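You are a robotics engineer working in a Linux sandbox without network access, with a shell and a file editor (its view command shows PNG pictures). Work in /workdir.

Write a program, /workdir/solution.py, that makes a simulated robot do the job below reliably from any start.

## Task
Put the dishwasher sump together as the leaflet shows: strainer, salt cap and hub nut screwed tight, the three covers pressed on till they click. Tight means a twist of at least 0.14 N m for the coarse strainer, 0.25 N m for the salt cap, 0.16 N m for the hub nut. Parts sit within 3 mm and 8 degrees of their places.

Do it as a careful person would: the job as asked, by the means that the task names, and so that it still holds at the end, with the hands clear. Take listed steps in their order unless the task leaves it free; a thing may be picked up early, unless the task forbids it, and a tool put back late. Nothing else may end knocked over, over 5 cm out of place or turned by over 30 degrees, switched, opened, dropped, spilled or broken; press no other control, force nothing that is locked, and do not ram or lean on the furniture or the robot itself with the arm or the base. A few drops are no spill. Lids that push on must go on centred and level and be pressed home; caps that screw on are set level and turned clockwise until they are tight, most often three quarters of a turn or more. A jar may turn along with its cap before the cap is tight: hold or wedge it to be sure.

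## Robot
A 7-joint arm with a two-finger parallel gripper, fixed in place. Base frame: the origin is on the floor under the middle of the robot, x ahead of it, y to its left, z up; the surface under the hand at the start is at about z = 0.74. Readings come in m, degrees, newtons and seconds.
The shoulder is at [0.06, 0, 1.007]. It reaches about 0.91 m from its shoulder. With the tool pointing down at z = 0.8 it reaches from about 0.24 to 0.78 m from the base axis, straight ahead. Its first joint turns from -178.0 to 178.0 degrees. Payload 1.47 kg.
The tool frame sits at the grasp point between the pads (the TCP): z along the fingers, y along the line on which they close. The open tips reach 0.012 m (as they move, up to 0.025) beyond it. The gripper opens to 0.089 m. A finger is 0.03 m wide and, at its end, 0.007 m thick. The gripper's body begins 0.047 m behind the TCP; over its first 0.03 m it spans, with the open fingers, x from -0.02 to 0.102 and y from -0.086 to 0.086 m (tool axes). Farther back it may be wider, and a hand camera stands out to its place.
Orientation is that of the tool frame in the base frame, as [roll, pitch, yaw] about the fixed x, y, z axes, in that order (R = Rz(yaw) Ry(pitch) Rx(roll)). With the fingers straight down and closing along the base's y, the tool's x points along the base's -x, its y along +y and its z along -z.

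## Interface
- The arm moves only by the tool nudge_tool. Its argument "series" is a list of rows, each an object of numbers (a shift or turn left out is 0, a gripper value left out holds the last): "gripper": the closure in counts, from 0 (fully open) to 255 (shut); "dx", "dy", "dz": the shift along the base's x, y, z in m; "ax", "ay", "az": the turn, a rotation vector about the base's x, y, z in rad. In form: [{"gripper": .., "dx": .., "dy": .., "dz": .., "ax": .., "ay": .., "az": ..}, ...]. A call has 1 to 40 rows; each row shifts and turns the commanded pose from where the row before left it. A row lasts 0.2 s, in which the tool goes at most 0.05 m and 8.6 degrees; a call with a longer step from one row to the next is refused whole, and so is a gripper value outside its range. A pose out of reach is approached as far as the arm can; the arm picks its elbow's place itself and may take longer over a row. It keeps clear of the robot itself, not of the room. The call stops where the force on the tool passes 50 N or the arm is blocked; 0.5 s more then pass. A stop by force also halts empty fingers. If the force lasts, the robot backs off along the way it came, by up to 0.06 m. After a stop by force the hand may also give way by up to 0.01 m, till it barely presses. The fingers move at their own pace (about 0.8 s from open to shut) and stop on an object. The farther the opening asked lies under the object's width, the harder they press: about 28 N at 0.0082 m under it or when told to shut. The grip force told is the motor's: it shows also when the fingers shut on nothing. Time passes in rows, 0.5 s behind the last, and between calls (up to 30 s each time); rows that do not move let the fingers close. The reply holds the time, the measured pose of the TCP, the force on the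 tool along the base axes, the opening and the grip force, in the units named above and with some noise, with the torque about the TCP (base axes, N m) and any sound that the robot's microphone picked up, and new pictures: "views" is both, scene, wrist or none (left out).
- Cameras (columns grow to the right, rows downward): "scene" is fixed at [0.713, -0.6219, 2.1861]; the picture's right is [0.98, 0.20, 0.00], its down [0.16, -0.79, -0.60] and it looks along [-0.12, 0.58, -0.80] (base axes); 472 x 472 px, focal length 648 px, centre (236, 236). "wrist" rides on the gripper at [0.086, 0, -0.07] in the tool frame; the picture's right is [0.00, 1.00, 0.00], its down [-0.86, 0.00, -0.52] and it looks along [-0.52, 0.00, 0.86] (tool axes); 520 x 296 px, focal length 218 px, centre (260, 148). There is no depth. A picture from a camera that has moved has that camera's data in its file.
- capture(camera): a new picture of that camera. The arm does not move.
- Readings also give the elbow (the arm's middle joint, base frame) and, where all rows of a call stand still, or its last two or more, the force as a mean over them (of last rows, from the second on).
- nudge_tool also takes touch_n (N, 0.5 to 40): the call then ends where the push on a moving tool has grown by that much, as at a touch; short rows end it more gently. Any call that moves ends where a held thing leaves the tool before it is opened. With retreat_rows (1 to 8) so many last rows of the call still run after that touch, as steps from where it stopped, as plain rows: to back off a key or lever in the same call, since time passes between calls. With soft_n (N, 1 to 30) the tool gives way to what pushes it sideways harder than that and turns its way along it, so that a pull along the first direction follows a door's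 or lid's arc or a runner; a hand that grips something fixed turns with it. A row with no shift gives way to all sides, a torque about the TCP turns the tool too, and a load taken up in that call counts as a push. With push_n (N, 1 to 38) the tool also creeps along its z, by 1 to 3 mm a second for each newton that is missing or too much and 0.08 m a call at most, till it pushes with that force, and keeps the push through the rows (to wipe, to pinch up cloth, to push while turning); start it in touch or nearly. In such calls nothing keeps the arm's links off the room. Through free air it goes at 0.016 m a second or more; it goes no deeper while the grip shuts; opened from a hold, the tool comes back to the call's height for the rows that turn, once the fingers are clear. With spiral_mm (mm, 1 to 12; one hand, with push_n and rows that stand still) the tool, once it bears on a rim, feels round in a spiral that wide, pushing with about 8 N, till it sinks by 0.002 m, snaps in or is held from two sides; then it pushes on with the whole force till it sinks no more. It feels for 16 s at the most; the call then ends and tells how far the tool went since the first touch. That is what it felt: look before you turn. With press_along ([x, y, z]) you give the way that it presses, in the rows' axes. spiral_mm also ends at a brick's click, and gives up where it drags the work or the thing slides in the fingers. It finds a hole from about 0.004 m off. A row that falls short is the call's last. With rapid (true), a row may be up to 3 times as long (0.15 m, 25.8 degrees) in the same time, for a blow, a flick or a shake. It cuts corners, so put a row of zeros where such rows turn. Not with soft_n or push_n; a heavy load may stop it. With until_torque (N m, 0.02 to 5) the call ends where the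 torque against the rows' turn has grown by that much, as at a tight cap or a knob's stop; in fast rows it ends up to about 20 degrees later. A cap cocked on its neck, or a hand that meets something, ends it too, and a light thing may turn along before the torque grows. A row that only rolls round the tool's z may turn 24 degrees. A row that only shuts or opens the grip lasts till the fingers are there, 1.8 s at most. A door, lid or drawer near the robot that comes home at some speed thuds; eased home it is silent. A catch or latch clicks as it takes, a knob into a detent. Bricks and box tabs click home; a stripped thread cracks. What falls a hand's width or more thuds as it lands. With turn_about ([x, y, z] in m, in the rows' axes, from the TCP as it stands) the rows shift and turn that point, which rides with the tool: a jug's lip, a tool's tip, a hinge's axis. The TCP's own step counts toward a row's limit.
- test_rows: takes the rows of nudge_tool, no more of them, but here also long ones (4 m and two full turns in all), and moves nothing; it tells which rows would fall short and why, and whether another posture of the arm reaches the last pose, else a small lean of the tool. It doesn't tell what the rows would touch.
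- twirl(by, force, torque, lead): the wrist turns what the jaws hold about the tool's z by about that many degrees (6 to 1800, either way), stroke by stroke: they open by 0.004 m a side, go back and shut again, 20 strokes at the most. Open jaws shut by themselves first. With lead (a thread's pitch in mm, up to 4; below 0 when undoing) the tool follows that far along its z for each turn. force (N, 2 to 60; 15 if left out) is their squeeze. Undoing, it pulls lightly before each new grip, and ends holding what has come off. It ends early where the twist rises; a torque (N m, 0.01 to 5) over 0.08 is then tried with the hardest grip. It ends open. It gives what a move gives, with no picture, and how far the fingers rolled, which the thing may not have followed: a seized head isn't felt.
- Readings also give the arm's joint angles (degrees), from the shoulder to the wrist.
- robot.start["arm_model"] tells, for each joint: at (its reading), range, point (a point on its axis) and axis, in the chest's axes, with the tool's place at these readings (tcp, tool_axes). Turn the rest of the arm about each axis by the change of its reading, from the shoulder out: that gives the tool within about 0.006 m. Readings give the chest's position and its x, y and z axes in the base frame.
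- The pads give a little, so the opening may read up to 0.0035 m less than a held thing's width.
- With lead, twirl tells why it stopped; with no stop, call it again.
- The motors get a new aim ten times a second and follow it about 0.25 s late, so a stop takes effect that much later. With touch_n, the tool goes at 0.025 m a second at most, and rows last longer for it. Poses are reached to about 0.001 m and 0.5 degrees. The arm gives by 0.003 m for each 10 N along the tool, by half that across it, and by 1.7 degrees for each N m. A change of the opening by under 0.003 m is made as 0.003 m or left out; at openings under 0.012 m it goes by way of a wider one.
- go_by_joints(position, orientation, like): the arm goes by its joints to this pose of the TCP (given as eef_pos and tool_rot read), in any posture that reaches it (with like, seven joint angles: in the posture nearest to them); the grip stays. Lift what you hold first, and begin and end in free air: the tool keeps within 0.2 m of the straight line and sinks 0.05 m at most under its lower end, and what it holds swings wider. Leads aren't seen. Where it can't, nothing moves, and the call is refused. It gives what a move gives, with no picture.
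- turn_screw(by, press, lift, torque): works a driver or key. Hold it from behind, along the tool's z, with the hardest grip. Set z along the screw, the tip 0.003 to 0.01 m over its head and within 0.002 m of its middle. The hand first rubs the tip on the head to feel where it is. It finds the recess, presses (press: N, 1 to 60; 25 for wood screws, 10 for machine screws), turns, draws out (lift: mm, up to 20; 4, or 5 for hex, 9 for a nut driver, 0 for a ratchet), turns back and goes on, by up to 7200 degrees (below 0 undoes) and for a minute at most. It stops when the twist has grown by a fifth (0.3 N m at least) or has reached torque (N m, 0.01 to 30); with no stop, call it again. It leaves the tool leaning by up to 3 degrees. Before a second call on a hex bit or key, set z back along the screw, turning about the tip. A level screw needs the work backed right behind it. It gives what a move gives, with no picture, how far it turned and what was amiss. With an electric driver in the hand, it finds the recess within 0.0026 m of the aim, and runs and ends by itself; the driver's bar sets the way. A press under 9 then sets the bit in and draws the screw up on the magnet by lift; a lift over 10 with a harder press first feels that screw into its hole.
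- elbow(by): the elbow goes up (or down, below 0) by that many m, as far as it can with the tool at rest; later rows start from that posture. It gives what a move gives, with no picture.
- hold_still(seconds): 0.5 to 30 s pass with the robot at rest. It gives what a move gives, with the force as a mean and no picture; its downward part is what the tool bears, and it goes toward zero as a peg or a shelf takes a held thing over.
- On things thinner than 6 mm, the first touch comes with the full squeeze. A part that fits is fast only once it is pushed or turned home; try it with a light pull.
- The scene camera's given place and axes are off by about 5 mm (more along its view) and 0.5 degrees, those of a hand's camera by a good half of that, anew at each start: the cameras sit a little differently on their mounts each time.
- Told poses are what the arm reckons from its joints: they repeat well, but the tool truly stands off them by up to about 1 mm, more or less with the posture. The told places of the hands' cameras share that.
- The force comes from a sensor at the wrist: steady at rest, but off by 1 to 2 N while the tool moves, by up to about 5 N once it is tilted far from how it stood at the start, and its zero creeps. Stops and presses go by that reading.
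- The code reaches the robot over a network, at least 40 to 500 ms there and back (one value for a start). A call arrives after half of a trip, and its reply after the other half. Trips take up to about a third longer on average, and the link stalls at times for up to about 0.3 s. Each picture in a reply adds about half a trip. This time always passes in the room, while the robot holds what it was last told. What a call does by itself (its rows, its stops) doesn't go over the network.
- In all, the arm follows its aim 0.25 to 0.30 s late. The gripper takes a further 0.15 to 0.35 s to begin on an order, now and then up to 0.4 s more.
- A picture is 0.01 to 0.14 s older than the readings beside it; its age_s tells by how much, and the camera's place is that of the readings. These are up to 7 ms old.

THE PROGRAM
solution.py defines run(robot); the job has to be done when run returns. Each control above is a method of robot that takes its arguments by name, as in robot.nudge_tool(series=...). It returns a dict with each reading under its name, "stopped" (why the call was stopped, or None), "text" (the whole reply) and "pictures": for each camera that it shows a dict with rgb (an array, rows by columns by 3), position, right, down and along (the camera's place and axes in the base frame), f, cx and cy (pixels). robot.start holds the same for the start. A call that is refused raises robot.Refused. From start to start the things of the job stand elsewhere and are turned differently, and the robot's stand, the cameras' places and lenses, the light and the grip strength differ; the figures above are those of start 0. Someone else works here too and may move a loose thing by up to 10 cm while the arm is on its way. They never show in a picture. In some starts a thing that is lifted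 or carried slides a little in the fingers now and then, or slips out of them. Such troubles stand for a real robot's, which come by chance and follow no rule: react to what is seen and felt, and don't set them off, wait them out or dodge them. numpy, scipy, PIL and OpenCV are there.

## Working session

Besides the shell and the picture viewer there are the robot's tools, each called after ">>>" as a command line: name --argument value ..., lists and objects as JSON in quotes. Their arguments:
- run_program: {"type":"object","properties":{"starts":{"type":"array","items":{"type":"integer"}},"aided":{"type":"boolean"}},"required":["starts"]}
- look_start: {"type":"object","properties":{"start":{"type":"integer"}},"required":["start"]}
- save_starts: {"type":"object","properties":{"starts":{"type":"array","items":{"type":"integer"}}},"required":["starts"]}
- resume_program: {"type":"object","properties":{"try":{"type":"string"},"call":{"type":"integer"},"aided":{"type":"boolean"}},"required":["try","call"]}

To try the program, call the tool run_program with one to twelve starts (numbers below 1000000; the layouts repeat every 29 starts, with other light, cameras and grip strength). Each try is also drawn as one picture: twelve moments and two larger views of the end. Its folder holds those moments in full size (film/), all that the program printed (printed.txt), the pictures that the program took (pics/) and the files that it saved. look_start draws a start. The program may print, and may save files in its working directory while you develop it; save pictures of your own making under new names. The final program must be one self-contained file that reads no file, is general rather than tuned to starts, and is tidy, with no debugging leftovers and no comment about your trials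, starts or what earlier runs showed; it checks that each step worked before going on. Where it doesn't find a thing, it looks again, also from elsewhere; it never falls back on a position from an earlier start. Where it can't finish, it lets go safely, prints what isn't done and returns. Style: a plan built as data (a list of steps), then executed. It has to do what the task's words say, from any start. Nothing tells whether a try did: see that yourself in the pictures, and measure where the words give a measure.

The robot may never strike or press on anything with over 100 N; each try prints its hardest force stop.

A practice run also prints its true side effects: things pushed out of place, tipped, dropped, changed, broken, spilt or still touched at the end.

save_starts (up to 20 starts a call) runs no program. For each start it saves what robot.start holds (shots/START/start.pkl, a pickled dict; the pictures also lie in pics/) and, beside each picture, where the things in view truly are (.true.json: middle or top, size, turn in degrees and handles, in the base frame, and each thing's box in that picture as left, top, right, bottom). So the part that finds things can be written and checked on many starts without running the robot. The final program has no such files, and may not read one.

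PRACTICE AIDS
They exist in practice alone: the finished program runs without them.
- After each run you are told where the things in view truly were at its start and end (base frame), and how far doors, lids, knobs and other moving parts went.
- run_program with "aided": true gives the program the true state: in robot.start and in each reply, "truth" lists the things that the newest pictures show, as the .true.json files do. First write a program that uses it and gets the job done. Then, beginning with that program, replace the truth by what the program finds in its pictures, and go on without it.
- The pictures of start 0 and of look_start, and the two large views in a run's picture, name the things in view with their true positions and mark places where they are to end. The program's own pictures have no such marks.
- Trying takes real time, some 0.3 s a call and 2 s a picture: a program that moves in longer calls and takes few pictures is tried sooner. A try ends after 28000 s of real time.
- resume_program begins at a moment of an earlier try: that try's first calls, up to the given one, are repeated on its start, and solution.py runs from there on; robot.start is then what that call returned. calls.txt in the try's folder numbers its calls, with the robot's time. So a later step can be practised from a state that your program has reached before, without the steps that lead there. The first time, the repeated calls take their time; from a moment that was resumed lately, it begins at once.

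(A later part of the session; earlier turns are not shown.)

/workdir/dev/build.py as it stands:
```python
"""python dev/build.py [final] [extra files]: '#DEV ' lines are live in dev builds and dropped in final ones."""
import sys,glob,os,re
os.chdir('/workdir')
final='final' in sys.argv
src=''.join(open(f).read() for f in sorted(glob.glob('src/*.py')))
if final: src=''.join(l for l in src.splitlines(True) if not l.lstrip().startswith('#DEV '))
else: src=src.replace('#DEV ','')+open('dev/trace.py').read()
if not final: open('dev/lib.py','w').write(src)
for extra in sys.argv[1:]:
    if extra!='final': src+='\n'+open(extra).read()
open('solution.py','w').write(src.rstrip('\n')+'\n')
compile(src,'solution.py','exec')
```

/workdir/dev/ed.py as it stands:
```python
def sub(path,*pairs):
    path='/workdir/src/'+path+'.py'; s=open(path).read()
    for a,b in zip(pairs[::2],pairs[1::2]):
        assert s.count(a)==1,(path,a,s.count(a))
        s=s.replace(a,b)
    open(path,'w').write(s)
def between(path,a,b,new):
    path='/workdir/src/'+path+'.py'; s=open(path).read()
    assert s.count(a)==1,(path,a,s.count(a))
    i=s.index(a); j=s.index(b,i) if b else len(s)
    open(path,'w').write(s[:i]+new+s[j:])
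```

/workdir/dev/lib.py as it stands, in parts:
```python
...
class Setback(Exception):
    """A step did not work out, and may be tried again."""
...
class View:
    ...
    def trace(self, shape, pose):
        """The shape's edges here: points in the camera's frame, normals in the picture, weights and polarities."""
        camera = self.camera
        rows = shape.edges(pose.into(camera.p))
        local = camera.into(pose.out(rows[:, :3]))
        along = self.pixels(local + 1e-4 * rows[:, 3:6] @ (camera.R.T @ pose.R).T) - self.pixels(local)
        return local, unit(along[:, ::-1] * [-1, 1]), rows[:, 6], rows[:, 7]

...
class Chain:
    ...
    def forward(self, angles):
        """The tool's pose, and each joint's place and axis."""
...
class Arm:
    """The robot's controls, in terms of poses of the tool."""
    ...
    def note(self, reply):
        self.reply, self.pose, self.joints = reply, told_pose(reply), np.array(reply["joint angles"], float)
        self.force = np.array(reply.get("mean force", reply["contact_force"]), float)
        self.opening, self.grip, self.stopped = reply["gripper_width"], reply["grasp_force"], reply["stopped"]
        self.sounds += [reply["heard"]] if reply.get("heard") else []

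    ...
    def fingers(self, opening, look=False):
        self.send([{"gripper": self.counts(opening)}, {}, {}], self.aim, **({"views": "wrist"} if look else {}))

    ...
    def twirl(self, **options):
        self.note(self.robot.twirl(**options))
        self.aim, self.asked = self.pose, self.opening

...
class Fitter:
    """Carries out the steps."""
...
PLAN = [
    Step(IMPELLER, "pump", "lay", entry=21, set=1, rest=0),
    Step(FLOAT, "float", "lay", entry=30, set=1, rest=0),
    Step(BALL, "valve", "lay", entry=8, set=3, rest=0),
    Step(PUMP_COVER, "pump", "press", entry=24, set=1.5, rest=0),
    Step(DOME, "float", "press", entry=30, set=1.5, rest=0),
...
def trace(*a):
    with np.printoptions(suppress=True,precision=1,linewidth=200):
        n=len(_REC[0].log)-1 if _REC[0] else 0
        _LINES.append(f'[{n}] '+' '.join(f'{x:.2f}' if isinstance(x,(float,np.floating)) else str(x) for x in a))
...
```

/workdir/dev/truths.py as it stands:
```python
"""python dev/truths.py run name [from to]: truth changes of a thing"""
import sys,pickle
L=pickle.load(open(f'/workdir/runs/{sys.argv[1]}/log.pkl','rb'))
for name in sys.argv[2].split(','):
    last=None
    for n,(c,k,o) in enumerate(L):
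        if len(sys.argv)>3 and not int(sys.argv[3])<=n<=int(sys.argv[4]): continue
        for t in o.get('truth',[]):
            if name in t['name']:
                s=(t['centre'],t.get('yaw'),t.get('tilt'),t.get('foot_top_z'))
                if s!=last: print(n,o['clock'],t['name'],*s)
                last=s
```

```bash
cd /workdir
cat src/b_shapes.py src/d_vision.py
```

```text
# ------------------------------------------------------------------ shapes
# A shape gives, in its own frame, its distance to points and the edges that an eye sees of it:
# rows of point, tangent, weight and polarity (1: brighter inside a ring, -1: outside, 0: unknown).

def edge_rows(points, tangents, weight=1.0, polarity=0.0):
    n = len(points)
    return np.column_stack([points, np.broadcast_to(tangents, (n, 3)), np.full(n, weight), np.full(n, polarity)])


def ring_edges(radius, z, weight=1.0, polarity=0.0, centre=(0, 0), pitch=2.5 * MM):
    a = np.linspace(0, 2 * np.pi, max(12, int(2 * np.pi * radius / pitch)), endpoint=False)
    c, s, zero = np.cos(a), np.sin(a), np.zeros_like(a)
    points = np.column_stack([centre[0] + radius * c, centre[1] + radius * s, zero + z])
    return edge_rows(points, np.column_stack([-s, c, zero]), weight, polarity)


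def line_edges(a, b, weight=1.0, polarity=0.0, pitch=2.5 * MM):
    a, b = np.asarray(a, float), np.asarray(b, float)
    n = max(1, int(np.linalg.norm(b - a) / pitch))
    return edge_rows(a + (np.arange(n)[:, None] + 0.5) / n * (b - a), unit(b - a), weight, polarity)


def outline_edges(corners, weight=1.0, polarity=0.0, pitch=2.5 * MM):
    return np.vstack([line_edges(a, b, weight, polarity, pitch) for a, b in zip(corners, np.roll(corners, -1, 0))])


def rectangle(half_x, half_y, z):
    return np.array([[-half_x, -half_y, z], [half_x, -half_y, z], [half_x, half_y, z], [-half_x, half_y, z]])


def box_distance(points, low, high):
    d = np.maximum(np.asarray(low) - points, points - np.asarray(high))
    return np.linalg.norm(np.maximum(d, 0), axis=-1) + np.minimum(d.max(-1), 0)


class Lathe:
    """A body of revolution about z. Its profile runs from the foot, round the outside, to the top.
    A chamfer at the top is given as its outer radius, its inner radius and its height; a mouth in the
    foot, as its radius and the least contrast that it shows against its rim."""
    CELL, PAD = 0.25 * MM, 40 * MM
    least_tilt = 9

    def __init__(self, profile, rings=(), skin_from=0, vanes=None, chamfer=None, mouth=None):
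        self.profile, self.chamfer, self.mouth = np.array(profile, float) * MM, chamfer, mouth
        self.radius, self.height = self.profile.max(0)
        self.middle, self.foot = Z * self.height / 2, self.profile[self.profile[:, 1] == 0, 0].max()
        self.hub, self.thin, self.extent = self, bool(self.height < 6 * MM), np.hypot(self.radius, self.height / 2)
        rims = np.vstack([self.profile, np.reshape(vanes or (), (-1, 2)) * MM])
        self.hull = np.vstack([ring_edges(r, z, pitch=4 * MM)[:, :3] for r, z in rims if r > 0.4 * self.radius or not z])
        self.rings = np.vstack([ring_edges(r * MM, z * MM, *more) for r, z, *more in rings] or [np.zeros((0, 8))])
        size = np.array([self.height + 2 * self.PAD, 2 * (self.radius + self.PAD)]) / self.CELL
        solid = np.zeros(size.astype(int), np.uint8)
        for side in (1, -1):
            corners = (self.profile * [side, 1] + [self.radius + self.PAD, self.PAD]) / self.CELL
            cv2.fillPoly(solid, [corners.round().astype(np.int32)], 1)
        self.field = (cv2.distanceTransform(1 - solid, cv2.DIST_L2, 5) - cv2.distanceTransform(solid, cv2.DIST_L2, 5)) * self.CELL
        inside = np.random.default_rng(0).uniform([-self.radius, -self.radius, skin_from * MM], [self.radius, self.radius, self.height], (1500, 3))
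        self.skin = inside[Lathe.distance(self, inside) < -1.2 * MM][:20]

    def distance(self, points):
        r, z = np.hypot(points[..., 0], points[..., 1]), points[..., 2]
        row = np.clip((z + self.PAD) / self.CELL + 0.5, 0, self.field.shape[0] - 1).astype(int)
        column = np.minimum((r + self.radius + self.PAD) / self.CELL + 0.5, self.field.shape[1] - 1).astype(int)
        return np.maximum(self.field[row, column], np.maximum(r - self.radius, np.abs(z - self.height / 2) - self.height / 2))

    def limbs(self, eye):
        """The lines along which the flanks turn away from the eye."""
        lines = [np.zeros((0, 8))]
        for (r0, z0), (r1, z1) in zip(self.profile, self.profile[1:]):
            if z1 - z0 < 5 * MM:
                continue
            cosine = (r0 + (r1 - r0) / (z1 - z0) * (eye[2] - z0)) / max(np.hypot(eye[0], eye[1]), 1e-9)
            if abs(cosine) < 1:
                for side in (1, -1):
                    a = np.arctan2(eye[1], eye[0]) + side * np.arccos(cosine)
                    out = np.array([np.cos(a), np.sin(a), 0])
                    lines.append(line_edges(r0 * out + z0 * Z, r1 * out + z1 * Z))
        return np.vstack(lines)

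    def in_sight(self, points, eye):
        steps = np.array([1.5, 3, 5, 7.5, 10, 13, 16, 20, 24, 28, 33, 38, 44, 50])[:, None, None] * MM
        return self.distance(points + steps * unit(eye - points)).min(0) > -0.55 * MM

    def brow(self, eye):
        """The chamfer's lower edge where that makes the outline, and its upper edge elsewhere."""
        outer, inner, drop = np.multiply(self.chamfer, MM)
        rows = ring_edges(inner, self.height - 0.1 * MM)
        out, way = unit(rows[:, :3] * [1, 1, 0]), eye - rows[:, :3]
        inward = -(way * out).sum(1)
        outline = (inward > -0.1 * way[:, 2]) & (inward < (outer - inner) / drop * way[:, 2])
        rows[outline, :3] += (outer - inner) * out[outline] - drop * Z
        return rows

    def edges(self, eye):
        rows = np.vstack([self.rings, self.limbs(eye)] + ([self.brow(eye)] if self.chamfer else []))
        return rows[self.in_sight(rows[:, :3], eye)]

    def reversed(self, pose):
        return pose @ Pose(Z * self.height, turn(X, 180))

    def topples(self):
        """The tilts, other than upright, at which it can lie."""
        outline = np.vstack([self.profile, self.profile * [-1, 1]])
        outline = outline[ConvexHull(outline).vertices]
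        sides = np.roll(outline, -1, 0) - outline
        most = 180 if len(self.profile) > 4 else 90
        return [tilt for side in sides if np.linalg.norm(side) > 12 * MM and 45 < (tilt := heading(side) % 360) <= most]


class Ball(Lathe):
    least_tilt = 180

    def __init__(self, radius):
        super().__init__([(radius * np.sin(a), radius * (1 - np.cos(a))) for a in np.linspace(0, np.pi, 13)])

    def edges(self, eye):
        away = np.linalg.norm(eye - self.middle)
        rows = ring_edges(self.radius * np.sqrt(1 - (self.radius / away) ** 2), self.radius ** 2 / away, pitch=1.5 * MM)
        R = swing(Z, unit(eye - self.middle))
        return np.column_stack([rows[:, :3] @ R.T + self.middle, rows[:, 3:6] @ R.T, rows[:, 6:]])


class Winged(Lathe):
    """A hub with two tapered wings along x; a wing is (root x, half width, tip x, half width, bottom, top)."""
    least_tilt = 2.5

    def __init__(self, profile, rings, wing):
        super().__init__(profile, rings)
        self.wing = x0, w0, x1, w1, bottom, top = np.array(wing, float) * MM
        lines = [line_edges([i * x0, j * w0, top], [i * x1, j * w1, top], pitch=5 * MM) for i in (1, -1) for j in (1, -1)]
        for i in (1, -1):
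            tip = ring_edges(w1, top, centre=(i * x1, 0))
            lines.append(tip[i * tip[:, 0] > x1])
        self.outline, self.hub, self.extent = np.vstack(lines), Lathe(profile, rings), x1 + w1
        self.hull = np.vstack([self.hull, self.outline[:, :3], self.outline[:, :3] - Z * (top - bottom)])
        self.skin = grid(np.linspace(x0, x1, 5), [-5 * MM, 5 * MM], [top])
        self.skin = np.vstack([self.skin, self.skin * [-1, 1, 1]])

    def distance(self, points):
        x0, w0, x1, w1, bottom, top = self.wing
        x = np.abs(points[..., 0])
        flat = np.hypot(x - np.clip(x, x0, x1), points[..., 1]) - np.interp(x, [x0, x1], [w0, w1])
        wing = np.maximum(flat, np.maximum(bottom - points[..., 2], points[..., 2] - top))
        return np.minimum(super().distance(points), np.maximum(wing, 0.6 * x0 - x))

    def edges(self, eye):
        return np.vstack([super().edges(eye), self.outline])

    def topples(self):
        return []


class Board:
    """A parts board with its knobs, each (x, y, radius, height): a nest for the ball, or pegs for the rings."""
    HALF, THICK = (0.12, 0.14), 0.012
    NEST, PEGS = [(-80, -95, 12, 5)], [(-75.4, -95, 26, 9), (-75.4, -95, 21, 12), (7.7, -95, 12, 9), (7.7, 0, 9.5, 9)]

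    def __init__(self, knobs=()):
        self.knobs = np.reshape(knobs, (-1, 4)) * MM

    def distance(self, points):
        d = box_distance(points, [-self.HALF[0], -self.HALF[1], -0.02], [*self.HALF, self.THICK])
        for x, y, radius, height in self.knobs:
            d = np.minimum(d, np.maximum(np.hypot(points[..., 0] - x, points[..., 1] - y) - radius, points[..., 2] - self.THICK - height))
        return d

    def edges(self, eye):
        return outline_edges(rectangle(*self.HALF, self.THICK), pitch=10 * MM)


class Leaflet:
    """A card that leans back on its stand; the origin is in the middle of its lower edge."""
    HALF, DEPTH, HEIGHT, LEAN = 0.21, 0.193, 0.265, 28.0

    def distance(self, points):
        face = turn(X, -self.LEAN) @ -Y
        return np.maximum(box_distance(points, [-self.HALF, 0, 0], [self.HALF, self.DEPTH, self.HEIGHT]), points @ face)

    def edges(self, eye):
        top = np.array([0, np.tan(np.radians(self.LEAN)), 1]) * self.HEIGHT
        corners = np.array([-self.HALF * X, self.HALF * X, self.HALF * X + top, -self.HALF * X + top])
        return outline_edges(corners, polarity=1, pitch=10 * MM)


class Sump:
    """The plate with its collars and its tower; the origin is on the table under its middle."""
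    HALF, PLATE, BEVEL = (0.15, 0.105), 0.038, 0.0072
    SEATS = {"filter": (-100, -50), "pump": (0, -58), "salt": (100, -50), "valve": (-100, 60), "float": (100, 60), "tower": (0, 35)}
    COLLARS = {"filter": (28.5, 26, 13), "pump": (23.8, 21.5, 6), "salt": (21.5, 18.7, 15.2), "valve": (13.2, 10.7, 8), "float": (21.9, 19.7, 6)}
    PINS = {"pump": 21, "float": 30}
    TOWER = [(0, 0), (20, 0), (15, 63.5), (8, 63.5), (8, 88), (6, 94), (5, 104), (0, 104)]

    def __init__(self):
        self.caps = {}
        self.posts = [(name, Lathe([(i, 0), (o, 0), (o, h), (i, h)])) for name, (o, i, h) in self.COLLARS.items()]
        self.posts += [(name, Lathe([(0, 0), (3, 0), (3, h), (0, h)])) for name, h in self.PINS.items()]
        self.posts.append(("tower", Lathe(self.TOWER)))

    def seat(self, name):
        return np.array([*self.SEATS[name], 0]) * MM + Z * self.PLATE

    def distance(self, points):
        d = box_distance(points, [-self.HALF[0], -self.HALF[1], 0], [*self.HALF, self.PLATE])
        near = d < 0.15
        close = points[near]
        d[near] = np.min([d[near]] + [post.distance(close - self.seat(name)) for name, post in self.posts], 0)
        return d

    def edges(self, eye):
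        """Where the plate's round edges turn out of sight, the rims of the open collars, and the caps that are fast on the others."""
        rows = []
        for out in (X, Y, -X, -Y):
            along = np.cross(Z, out) * (self.HALF[bool(out[0])] - 0.012)
            centre = out * (self.HALF[bool(out[1])] - self.BEVEL) + Z * (self.PLATE - self.BEVEL)
            normal = unit(out * (eye - centre)[2] - Z * ((eye - centre) @ out))
            if normal[2] > -0.03:
                brink = centre + normal * (self.BEVEL - 0.4 * MM)
                rows.append(line_edges(brink - along, brink + along, 0.7, pitch=6 * MM))
        for name, (outer, inner, height) in self.COLLARS.items():
            if name in self.caps:
                shape, foot = self.caps[name]
                rows.append(shape.edges(eye - foot) + [*foot, 0, 0, 0, 0, 0])
            else:
                x, y, z = self.seat(name) + Z * height * MM
                rows += [ring_edges(outer * MM, z, 1, 1, (x, y), 4 * MM), ring_edges(inner * MM, z, 1, -1, (x, y), 4 * MM)]
        return np.vstack(rows)


# ------------------------------------------------------------------ pictures

def tip_reach(opening):
    """How far the fingertips stand beyond the TCP: they swing on links 55 mm long."""
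    return np.sqrt(0.055 ** 2 - (opening / 2 - 0.009) ** 2) - 0.030


def finger_blocks(opening):
    """The corners of four convex blocks that hold the fingers and their links, in the tool frame."""
    tip, blocks = tip_reach(opening), []
    for side in (1, -1):
        for rows in (((0, 0, 7, 15), (-14, 0, 10.5, 15), (-45, 0, 14, 15)), ((-42, 0, 16, 15), (-55, 0, 23, 16), (-85, -10, 30, 16))):
            blocks.append(np.array([[i * half * MM, side * (opening / 2 + y * MM), tip + z * MM]
                                    for z, inner, outer, half in rows for y in (inner, outer) for i in (1, -1)]))
    return blocks


@dataclass
class Optics:
    """What is learnt about a camera: its true seat in its told frame, and how it shows the sump's grey."""
    seat: Pose = field(default_factory=lambda: Pose(np.zeros(3)))
    grey: np.ndarray = field(default_factory=lambda: np.full(3, 75.0))


class View:
    """A picture with its camera."""
    OPPONENT = np.array([[1 / 3, 1 / 3, 1 / 3], [0.799, 0.122, -0.921], [-0.602, 0.993, -0.391]], np.float32)

    def __init__(self, picture, optics, tool=None, opening=None):
        self.optics, self.tool = optics, tool
        self.told = Pose(np.array(picture["position"], float), np.column_stack([picture[k] for k in ("right", "down", "along")]))
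        self.f, self.centre = picture["f"], np.array([picture["cx"], picture["cy"]]) - 0.5
        self.picture = picture["rgb"]
        balanced = ((self.rgb + 2) / (optics.grey + 2)).astype(np.float32)
        self.signal = balanced @ self.OPPONENT.T * np.float32([1, 1.2, 2])
        self.colour = np.dstack([self.signal[..., 0], np.log(cv2.GaussianBlur(balanced, (0, 0), 0.7)) @ self.OPPONENT[1:].T]).astype(np.float16)
        self.open = np.zeros(balanced.shape[:2], np.uint8)
        self.open[3:-3, 3:-3] = 1
        self.maps, self.seated = {}, (None, None)
        if tool is not None:
            for block in finger_blocks(opening):
                self.cover(tool.out(block))

    @property
    def rgb(self):
        return cv2.GaussianBlur(np.asarray(self.picture, np.float32), (0, 0), 0.6)

    @property
    def camera(self):
        if self.seated[0] is not self.optics.seat:
            self.seated = self.optics.seat, self.told @ self.optics.seat
        return self.seated[1]

    def pixels(self, local):
        return local[..., :2] / np.maximum(local[..., 2:], 0.01) * self.f + self.centre

    def project(self, points):
        return self.pixels(self.camera.into(points))

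    def cover(self, points):
        """Rules out the part of the picture that the convex hull of these points hides."""
        hull = cv2.convexHull(self.project(points).round().astype(np.int32))
        cv2.fillConvexPoly(self.open, hull, 0)
        cv2.polylines(self.open, [hull], True, 0, 7)
        self.maps = {}

    def look_up(self, image, uv):
        column = np.clip(uv[..., 0] + 0.5, 0, image.shape[1] - 1).astype(np.intp)
        return image[np.clip(uv[..., 1] + 0.5, 0, image.shape[0] - 1).astype(np.intp), column]

    def shows(self, points):
        return self.look_up(self.open, self.project(points)) > 0

    def kept(self, key, make):
        """The map of this key, 0 where out of sight; only the last few are kept."""
        found = self.maps.pop(key) if key in self.maps else (make() * self.open[..., None]).astype(np.float16)
        self.maps = dict([*self.maps.items(), (key, found)][-6:])
        return found

    def grain(self, blur):
        """Per pixel: cosine and sine of twice the edge's direction, times how distinct the edge is; and 1."""
        def make():
            soft = cv2.GaussianBlur(self.signal, (0, 0), 0.6)
            gy, gx = np.gradient(soft, axis=(0, 1)) / (soft[..., :1] + 0.27)
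            power = (gx * gx + gy * gy).sum(2) + 0.014 ** 2
            maps = np.dstack([(gx * gx - gy * gy).sum(2) / power, (2 * gx * gy).sum(2) / power, np.ones_like(power)])
            return cv2.GaussianBlur(maps, (0, 0), blur) if blur else maps

        return self.kept(blur, make)

    def likeness(self, paint):
        """Per pixel: how well its colour suits the paint; and 1."""
        return self.kept(paint, lambda: np.dstack([paint.likeness(np.float32(self.colour)), self.open]))

    def trace(self, shape, pose):
        """The shape's edges here: points in the camera's frame, normals in the picture, weights and polarities."""
        camera = self.camera
        rows = shape.edges(pose.into(camera.p))
        local = camera.into(pose.out(rows[:, :3]))
        along = self.pixels(local + 1e-4 * rows[:, 3:6] @ (camera.R.T @ pose.R).T) - self.pixels(local)
        return local, unit(along[:, ::-1] * [-1, 1]), rows[:, 6], rows[:, 7]

    def nearest_edges(self, uv, normals, polarity, reach):
        """For each point, the distance along its normal to the likeliest edge, and that edge's contrast."""
        t = span(reach + 1, 0.5)
        at = (uv[:, None] + t[:, None] * normals[:, None]).astype(np.float32)
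        line = cv2.remap(self.signal, at[..., 0], at[..., 1], cv2.INTER_CUBIC, borderMode=cv2.BORDER_REPLICATE)
        change, t = line[:, 2:] - line[:, :-2], t[1:-1]
        slope = np.where(polarity[:, None] == 0, np.linalg.norm(change, axis=2), -polarity[:, None] * change[..., 0])
        before, here, after = slope[:, :-2], slope[:, 1:-1], slope[:, 2:]
        contrast = np.where((here >= before) & (here > after), np.maximum(here, 0), 0) / (line[..., 0].mean(1)[:, None] + 0.27)
        best = np.argmax(np.sqrt(contrast) * np.exp(-(t[1:-1] / reach) ** 2), 1)
        pick = np.arange(len(uv)), best
        finer = 0.5 * (before[pick] - after[pick]) / np.minimum(before[pick] - 2 * here[pick] + after[pick], -1e-6)
        return t[1:-1][best] + 0.5 * np.clip(finer, -1, 1), contrast[pick]


def facing(views, point, most):
    """The views that show the point best."""
    near = [view for view in views if view.camera.into(point)[2] > 0.03 and view.shows(point + 0.02 * grid([-1, 1], [-1, 1], [0])).sum() > 1]
    return sorted(near, key=lambda view: np.linalg.norm(view.camera.p - point))[:most]


def match(views, shape, pose, shifts, play=0.0):
    """How well the shape's edges show in the views (up to 1), for each shift of its pose, give or take play."""
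    total, seen, whole = np.zeros(len(shifts)), np.zeros(len(shifts)), 1e-9
    for view in views:
        local, normals, weight, _ = view.trace(shape, pose)
        if len(local):
            local, (nx, ny), weight = (a[..., ::1 + len(local) // 64] for a in (local.T, normals.T, weight))
            blur = min(4, round(2 * play * view.f / max(local[2].mean(), 0.05)) / 2)
            found = view.look_up(view.grain(blur), view.pixels(np.float32(local.T) + np.float32(shifts @ view.camera.R)[:, None]))
            total += (found[..., 0] @ (weight * (nx * nx - ny * ny)) + found[..., 1] @ (weight * 2 * nx * ny)) * np.sqrt(1 + (blur / 2.5) ** 2)
            seen += found[..., 2] @ weight
            whole = max(whole, weight.sum())
    return total / np.maximum(seen, 0.8 * np.clip(len(views), 1, 2) * whole)


def tinted(views, paint, points, shifts):
    """The share of the points that show the paint in the views, for each shift of them."""
    found = np.zeros((len(shifts), 2))
    for view in views:
        camera = view.camera
        uv = view.pixels(np.float32(camera.into(points)) + np.float32(shifts @ camera.R)[:, None])
        found += view.look_up(view.likeness(paint), uv).mean(1, dtype=np.float32)
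    return found[:, 0] / np.maximum(found[:, 1], 0.5)


def hollowness(view, shape, pose):
    """From -1 to 1: whether the view shows a cap's foot as flat, or as a mouth that is darker or warmer than its rim.
    Light may fall into a cap that lies on its side, so there a flat look counts for little."""
    (radius, contrast), way = shape.mouth, view.camera.p - pose.p
    rings = [pose.out(ring_edges(1, 0, pitch=0.17)[:, :3] * (radius + more) * MM) for more in (1.2, -3)]
    seen = view.shows(rings[0]) & view.shows(rings[1])
    if seen.mean() < 0.4 or angle_between(way, -pose.axis) > 72:
        return 0.0
    rim, inside = (np.float32(view.look_up(view.colour, view.project(ring[seen]))) for ring in rings)
    step = np.median(np.log((rim[:, 0] + 0.05) / (inside[:, 0] + 0.05)) + inside[:, 1] - rim[:, 1])
    return np.clip(step / contrast - 1, -1 if pose.tilt > 135 else -0.2, 1) * min(1, 0.2 / np.linalg.norm(way)) ** 2


def right_way_round(views, shape, pose, axis):
    """The pose or, for a cap, its reverse: as the views show the mouth, and in doubt the one that points along the axis."""
    if not shape.mouth:
        return pose
    return max(pose, shape.reversed(pose), key=lambda way: sum(hollowness(view, shape, way) for view in views) + 0.15 * way.axis @ axis)


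def search(views, shape, poses, shifts, play=0.0):
    """The best shift of each pose, as (match, pose), the best first."""
    found = []
    for pose in poses:
        score = match(views, shape, pose, shifts, play)
        found.append((float(score.max()), pose.shifted(shifts[score.argmax()])))
    return sorted(found, key=lambda item: -item[0])


def edge_equations(view, shape, pose, pivot, reach):
    """Offsets to the picture's edges in pixels, their weights, and how they change as the shape
    shifts and turns about the pivot (base axes) or the camera does (its own axes)."""
    local, normals, weight, polarity = view.trace(shape, pose)
    keep = view.look_up(view.open, view.pixels(local)) > 0
    if not keep.any():
        return np.zeros(0), np.zeros(0), np.zeros((0, 12))
    local, normals, weight, polarity = local[keep], normals[keep], weight[keep], polarity[keep]
    offset, contrast = view.nearest_edges(view.pixels(local), normals, polarity, reach)
    slope = view.f / local[:, 2:] * np.column_stack([normals, -(normals * local[:, :2]).sum(1) / local[:, 2]])
    camera = view.camera
    pull = slope @ camera.R.T
    rows = np.hstack([pull, np.cross(camera.out(local) - pivot, pull), -slope, -np.cross(local, slope)])
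    return offset, weight * contrast ** 2 / (contrast ** 2 + 0.025 ** 2), rows


def fit(views, shape, start, leeway, axes=np.eye(3), reaches=(4, 3, 2, 2, 1.5, 1.5), optics=None):
    """Moves the shape from its start onto the pictures' edges. The leeway is how far it may be off, in
    mm along and degrees about the given axes. With optics, the camera's seat is fitted as well."""
    sigma = np.concatenate([np.multiply(leeway[:3], MM), np.radians(leeway[3:]), [3 * MM] * 3, np.radians([0.4] * 3)])
    n = 12 if optics else 6
    frame = np.kron(np.eye(4), axes)
    frame[6:, 6:] = np.eye(6)
    middle = getattr(shape, "middle", np.zeros(3))
    pose, state = start, np.zeros(12)
    if optics:
        state[6:] = np.concatenate([optics.seat.p, rotation_vector(optics.seat.R)])
    for reach in reaches if views else ():
        offset, weight, rows = (np.concatenate(a) for a in zip(*(edge_equations(v, shape, pose, pose.out(middle), reach) for v in views)))
        rows, step, stiffness = (rows @ frame)[:, :n], np.zeros(n), 1 / np.maximum(sigma[:n], 1e-7) ** 2
        for _ in range(4):
            w = weight / (1 + ((offset - rows @ step) / (0.3 * reach)) ** 2)
            step = np.linalg.solve((rows.T * w) @ rows + np.diag(stiffness), (rows.T * w) @ offset - stiffness * state[:n])
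        state[:n] += step
        R = spin(axes @ state[3:6]) @ start.R
        pose = Pose(start.out(middle) + axes @ state[:3] - R @ middle, R)
        if optics:
            optics.seat = Pose(state[6:9].copy(), spin(state[9:]))
    return pose


def agreement(views, shape, pose, least=0.5):
    """The share of the shape's edges that lie on an edge in the views; it suffers if less than the least is in sight."""
    hits, seen, whole = 0.0, 0.0, 1e-9
    for view in views:
        local, normals, weight, polarity = view.trace(shape, pose)
        uv = view.pixels(local)
        if len(uv):
            offset, contrast = view.nearest_edges(uv, normals, polarity, 2)
            grain = view.look_up(view.grain(0), uv + offset[:, None] * normals)
            nx, ny = normals.T
            aligned = grain[:, 0] * (nx * nx - ny * ny) + grain[:, 1] * 2 * nx * ny
            hits += weight @ (np.exp(-(offset / 1.1) ** 2) * (contrast > 0) * np.clip(1.3 * aligned, 0, 1))
            seen += weight @ grain[:, 2]
            whole = max(whole, weight.sum())
    return hits / max(seen, least * whole)
```

```bash
cd /workdir && python dev/build.py final && python - <<'E'
import ast,re,collections
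s=open('/workdir/solution.py').read()
t=ast.parse(s)
names=[]
for n in ast.walk(t):
    if isinstance(n,(ast.FunctionDef,ast.ClassDef)): names.append(n.name)
    elif isinstance(n,ast.Name) and isinstance(n.ctx,ast.Store): names.append(n.id)
    elif isinstance(n,ast.Attribute) and isinstance(n.ctx,ast.Store): names.append(n.attr)
    elif isinstance(n,ast.alias): names.append(n.asname or n.name)
    elif isinstance(n,ast.arg): names.append(n.arg)
c=collections.Counter(re.findall(r'\w+',s))
print([n for n in set(names) if c[n]<2])
# unused locals / args
for f in ast.walk(t):
    if isinstance(f,ast.FunctionDef):
        st={n.id for n in ast.walk(f) if isinstance(n,ast.Name) and isinstance(n.ctx,ast.Store)}|{a.arg for a in f.args.args}
        ld={n.id for n in ast.walk(f) if isinstance(n,ast.Name) and isinstance(n.ctx,ast.Load)}
        u=st-ld-{'_','self'}
        if u: print(f.name,u)
L=s.splitlines(); print(len(L),len(s),sum(len(l)>150 for l in L),max(map(len,L)))
print([l for l in L if '#' in l and '# ---' not in l])
E
python -m pyflakes solution.py 2>&1 | head -3
```

```text
['__matmul__', 'run']
edges {'eye'}
edges {'eye'}
lay {'step'}
1999 105733 18 172
['# A shape gives, in its own frame, its distance to points and the edges that an eye sees of it:', '# rows of point, tangent, weight and polarity (1: brighter inside a ring, -1: outside, 0: unknown).']
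python3.13: No module named pyflakes
```

```bash
cd /workdir && python - <<'E'
import sys; sys.path.insert(0,'dev')
from ed import sub
sub('e_arm','''    @property
    def holds_something(self):''','''    def call(self, control, **arguments):
        try:
            self.note(getattr(self.robot, control)(**arguments))
        except self.robot.Refused as why:
            raise Setback(f"the robot refused a move ({why})") from why

    @property
    def holds_something(self):''',
'''        self.note(self.robot.nudge_tool(series=rows, **options))''','''        self.call("nudge_tool", series=rows, **options)''',
'''            self.note(self.robot.go_by_joints(position=pose.p.tolist(), orientation=orientation, like=angles.tolist()))
        except self.robot.Refused:''','''            self.call("go_by_joints", position=pose.p.tolist(), orientation=orientation, like=angles.tolist())
        except Setback:''',
'''        self.note(self.robot.twirl(**options))''','''        self.call("twirl", **options)''',
'''        self.note(self.robot.elbow(by=0.3))''','''        self.call("elbow", by=0.3)''')
E
python dev/build.py dev/rec.py; python - <<'E'
import glob,re,collections
# which layouts / starts had slips or moved parts so far
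for r in sorted(glob.glob('/workdir/runs/0[345]*_start*')):
    try: s=open(r+'/log.txt').read()
    except: continue
    if 'STEP 0' not in s: continue
    m=re.findall(r'SETBACK (.*?) (?:the arm stopped on its way \(the held|it slipped)',s)
    if m: print(r[-12:],m,'STUCK' in s)
E
```

```text
/032_start36 ['spray arm'] True
042_start112 ['valve cap'] True
051_start184 ['valve cap'] False
```

```bash
cd /workdir && grep -B6 -A1 "left the tool; the commanded pose is now" runs/051_start184/log.txt runs/042_start112/log.txt runs/032_start36/log.txt -h | sed -e 's/  */ /g' | cut -c1-150 | head -40; python dev/truths.py 051_start184 "valve cap" 140 150 | cut -c1-90;  cat dev/trace.py; grep -l "left the tool" runs/*/printed.txt | while read f; do echo $f $(grep -h "left the tool" $f | grep -v "^\[" | cut -c1-40 | head -2); done | head -30
```

```text
[137] travel [206.4 592.7 820. ] at 0.91
[140] close look valve cap 0.93 [-0.1 -1.1 0. ] 0.00 0.00
[143] gripped [-0. -0.1 -0.3] 35.60 36.00 27.40 [0.1 0.2 0. ]
[143] gauge valve cap 0.56 [ 0.1 -0.2 0.1] [-0. -0. -0.] 
[144] lifted True [-0.3 0. -0.1]
[144] travel [464.7 449. 844. ] at 0.88
[146] go_by_joints {} -> [450.5 461.1 879.2] F [1.6, -1.1, 0.0] Tz 0.00 w 0.00 2.10 ['heard: thud', 'stopped: the held thing left the tool; the comman
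[146] SETBACK valve cap the arm stopped on its way (the held thing left the tool; the commanded pose is now the measured one)
[149] travel [369.1 481.6 934.3] at 0.85
--
[113] travel [227.8 547.6 820. ] at 0.93
[116] close look valve cap 0.97 [-0.1 0.1 -0. ] 0.00 0.00
[119] gripped [-0.4 -0. 0.3] 35.60 36.00 28.00 [ 0.4 -0.1 0.3]
[119] gauge valve cap 0.70 [ 0.2 -0.3 -0. ] [-0. -0.1 -0. ] 
[120] lifted True [-0.1 -0.1 -0.1]
[120] travel [497.1 404.4 844.7] at 0.88
[122] go_by_joints {} -> [227.5 547.5 879.9] F [0.6, 0.0, 0.2] Tz 0.00 w 0.00 22.20 ['stopped: the held thing left the tool; the commanded pose is now
[122] SETBACK valve cap the arm stopped on its way (the held thing left the tool; the commanded pose is now the measured one)
[125] travel [144.7 533.9 934.3] at 0.85
--
[287] travel [763.4 -40.1 804.6] at 0.86
[289] close look spray arm 0.70 [-0.4 -0. -0.1] 0.00 0.00
[292] gripped [-4.1 -2. 6.4] 44.00 44.00 27.50 [-0.1 -0.9 4.8]
[292] gauge spray arm 0.60 [1.5 0.6 0.6] [ 9.4 -0.2 -35.5] 
[293] lifted True [ 1.5 -1.5 -0.4]
[293] travel [499.1 350.7 939.6] at 0.96
[295] go_by_joints {} -> [504.4 347.6 954.7] F [-0.2, 0.3, -0.1] Tz -0.02 w 17.20 2.10 ['stopped: the held thing left the tool; the commanded pose is 
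[295] SETBACK spray arm the arm stopped on its way (the held thing left the tool; the commanded pose is now the measured one)
[298] travel [431. 377.8 934.3] at 0.85
140 302.9 valve cap [0.207, 0.593, 0.766] -46.0 0 [0.752, 0.78]
143 308.9 valve cap [0.206, 0.593, 0.766] -46.0 0 [0.752, 0.78]
144 310.9 valve cap [0.206, 0.593, 0.782] -46.0 0 [0.768, 0.796]
145 312.4 valve cap [0.206, 0.593, 0.864] -46.0 0 [0.85, 0.878]
146 313.8 valve cap [0.413, 0.499, 0.762] -82.0 38 [0.735, 0.788]

_LINES=[]; _REC=[None]
def trace(*a):
    with np.printoptions(suppress=True,precision=1,linewidth=200):
        n=len(_REC[0].log)-1 if _REC[0] else 0
        _LINES.append(f'[{n}] '+' '.join(f'{x:.2f}' if isinstance(x,(float,np.floating)) else str(x) for x in a))
def keep(kind,**k):
    if _REC[0]: _REC[0].kept.append((len(_REC[0].log)-1,kind,{a:((b.p,b.R) if isinstance(b,Pose) else b) for a,b in k.items()}))
EXPERIMENT=None; RESUME=None; STOP_AT=99
def _p(q): return (q.p,q.R)
def checkpoint(f,k):
    trace('======== STEP',k,PLAN[k].part.name,'clock',f.arm.reply['clock'])
    b=f.bench
    if _REC[0]: _REC[0].kept.append((len(_REC[0].log)-1,'state',dict(k=k,seat=_p(f.arm.optics.seat),grey=f.arm.optics.grey,sump=_p(b.sump_pose),boards=[(a.knobs/MM,_p(q)) for a,q in b.boards],leaflet=_p(b.leaflet),poses={a.name:_p(q) for a,q in b.poses.items()},aim=_p(f.arm.aim),start={a:c for a,c in _REC[0].start.items() if a!='pictures'})))
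    if k>=STOP_AT: raise SystemExit
def resume(f):
    if not RESUME: return None
    import pickle,base64
    d=pickle.loads(base64.b64decode(RESUME)); b=f.bench
    f.arm.optics.seat=Pose(*d['seat']); f.arm.optics.grey=d['grey']; b.sump_pose=Pose(*d['sump']); b.boards=[(Board(a),Pose(*q)) for a,q in d['boards']]; b.leaflet=Pose(*d['leaflet'])
    b.poses={a:Pose(*d['poses'][a.name]) for a in PARTS if a.name in d['poses']}; b.sump.caps={s.seat:(s.part.shape,b.sump.seat(s.seat)+Z*s.rest*MM) for s in PLAN[:d["k"]] if s.fixing in ("press","screw")}; f.arm.aim=Pose(*d['aim']) if np.linalg.norm(d['aim'][0]-f.arm.pose.p)<.01 else f.arm.pose; f.scout.sights={a:[] for a in PARTS}
    return d['k']
runs/022_start48/printed.txt flood float: the arm stopped on its way
runs/027_start41/printed.txt coarse strainer: the arm stopped on its
runs/027_start53/printed.txt salt cap seal: the arm stopped on its wa
runs/032_start36/printed.txt spray arm: the arm stopped on its way (t
runs/032_start51/printed.txt mesh filter: the arm stopped on its way
runs/035_start53/printed.txt spray arm: the arm stopped on its way (s
runs/042_start112/printed.txt valve cap: the arm stopped on its way (t
runs/045_start112/printed.txt valve cap: the arm stopped on its way (s
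runs/051_start184/printed.txt valve cap: the arm stopped on its way (t
```

```bash
cd /workdir && cat > dev/drop.py <<'E'

# practice only: lets some parts go in mid-carry, to exercise the recovery
_swing=Arm.swing; _init=Fitter.__init__; _D={}
def _finit(s,robot):
    _init(s,robot); rng=np.random.default_rng(int(abs(np.sum(robot.start['pictures']['wrist']['rgb'][::7,::7].astype(int)))))
    _D.update(f=s,rng=rng,todo={PLAN[k].part for k in rng.choice(14,4,replace=False)}); trace('will drop',[p.name for p in _D['todo']])
Fitter.__init__=_finit
def _dswing(s,pose,angles):
    part=_D['f'].pilot.part
    if part not in _D['todo']: return _swing(s,pose,angles)
    _D['todo'].discard(part); t=_D['rng'].uniform(0,1); mid=s.joints+(angles-s.joints)*t
    _swing(s,s.chain.forward(mid)[0],mid); s.fingers(min(Arm.FULL,s.opening+0.012)); s.fingers(0)
    trace('DROPPED',part.name,t,s.pose.p*1000); s.stopped='dropped on purpose'
    return False
Arm.swing=_dswing
E
python dev/build.py dev/drop.py dev/rec.py; cat dev/sm.py
```

```text
"""python dev/sm.py NNN: setbacks and end state of each try of a batch"""
import sys,glob,re
for d in sorted(glob.glob(f'/workdir/runs/{sys.argv[1]}_*'),key=lambda d:int(d.split('start')[-1])):
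    try: T=open(d+'/log.txt').read().splitlines()
    except OSError: print(d,'no log'); continue
    s=int(d.split('start')[-1]); steps=[l for l in T if '== STEP' in l]
    print(f"== {s} (L{s%29}) steps {len(steps)}",T[-1][:60])
    ev=[]
    for l in T:
        n=l.split(']')[0][1:]
        if 'SETBACK' in l or 'STUCK' in l: ev.append(n+':'+re.sub(r'\(.*left the tool.*','SLIP',l.split(' ',2)[2])[:60])
        elif 'SLID' in l: ev.append(n+':SLID')
        elif 'passed its limit' in l: ev.append(n+':FORCE')
        elif 'thud' in l: ev.append(n+':thud')
        elif 'Error' in l or 'REFUSED' in l: ev.append(n+':'+l[:100])
    if ev: print('   '+' | '.join(ev[:14]))
```

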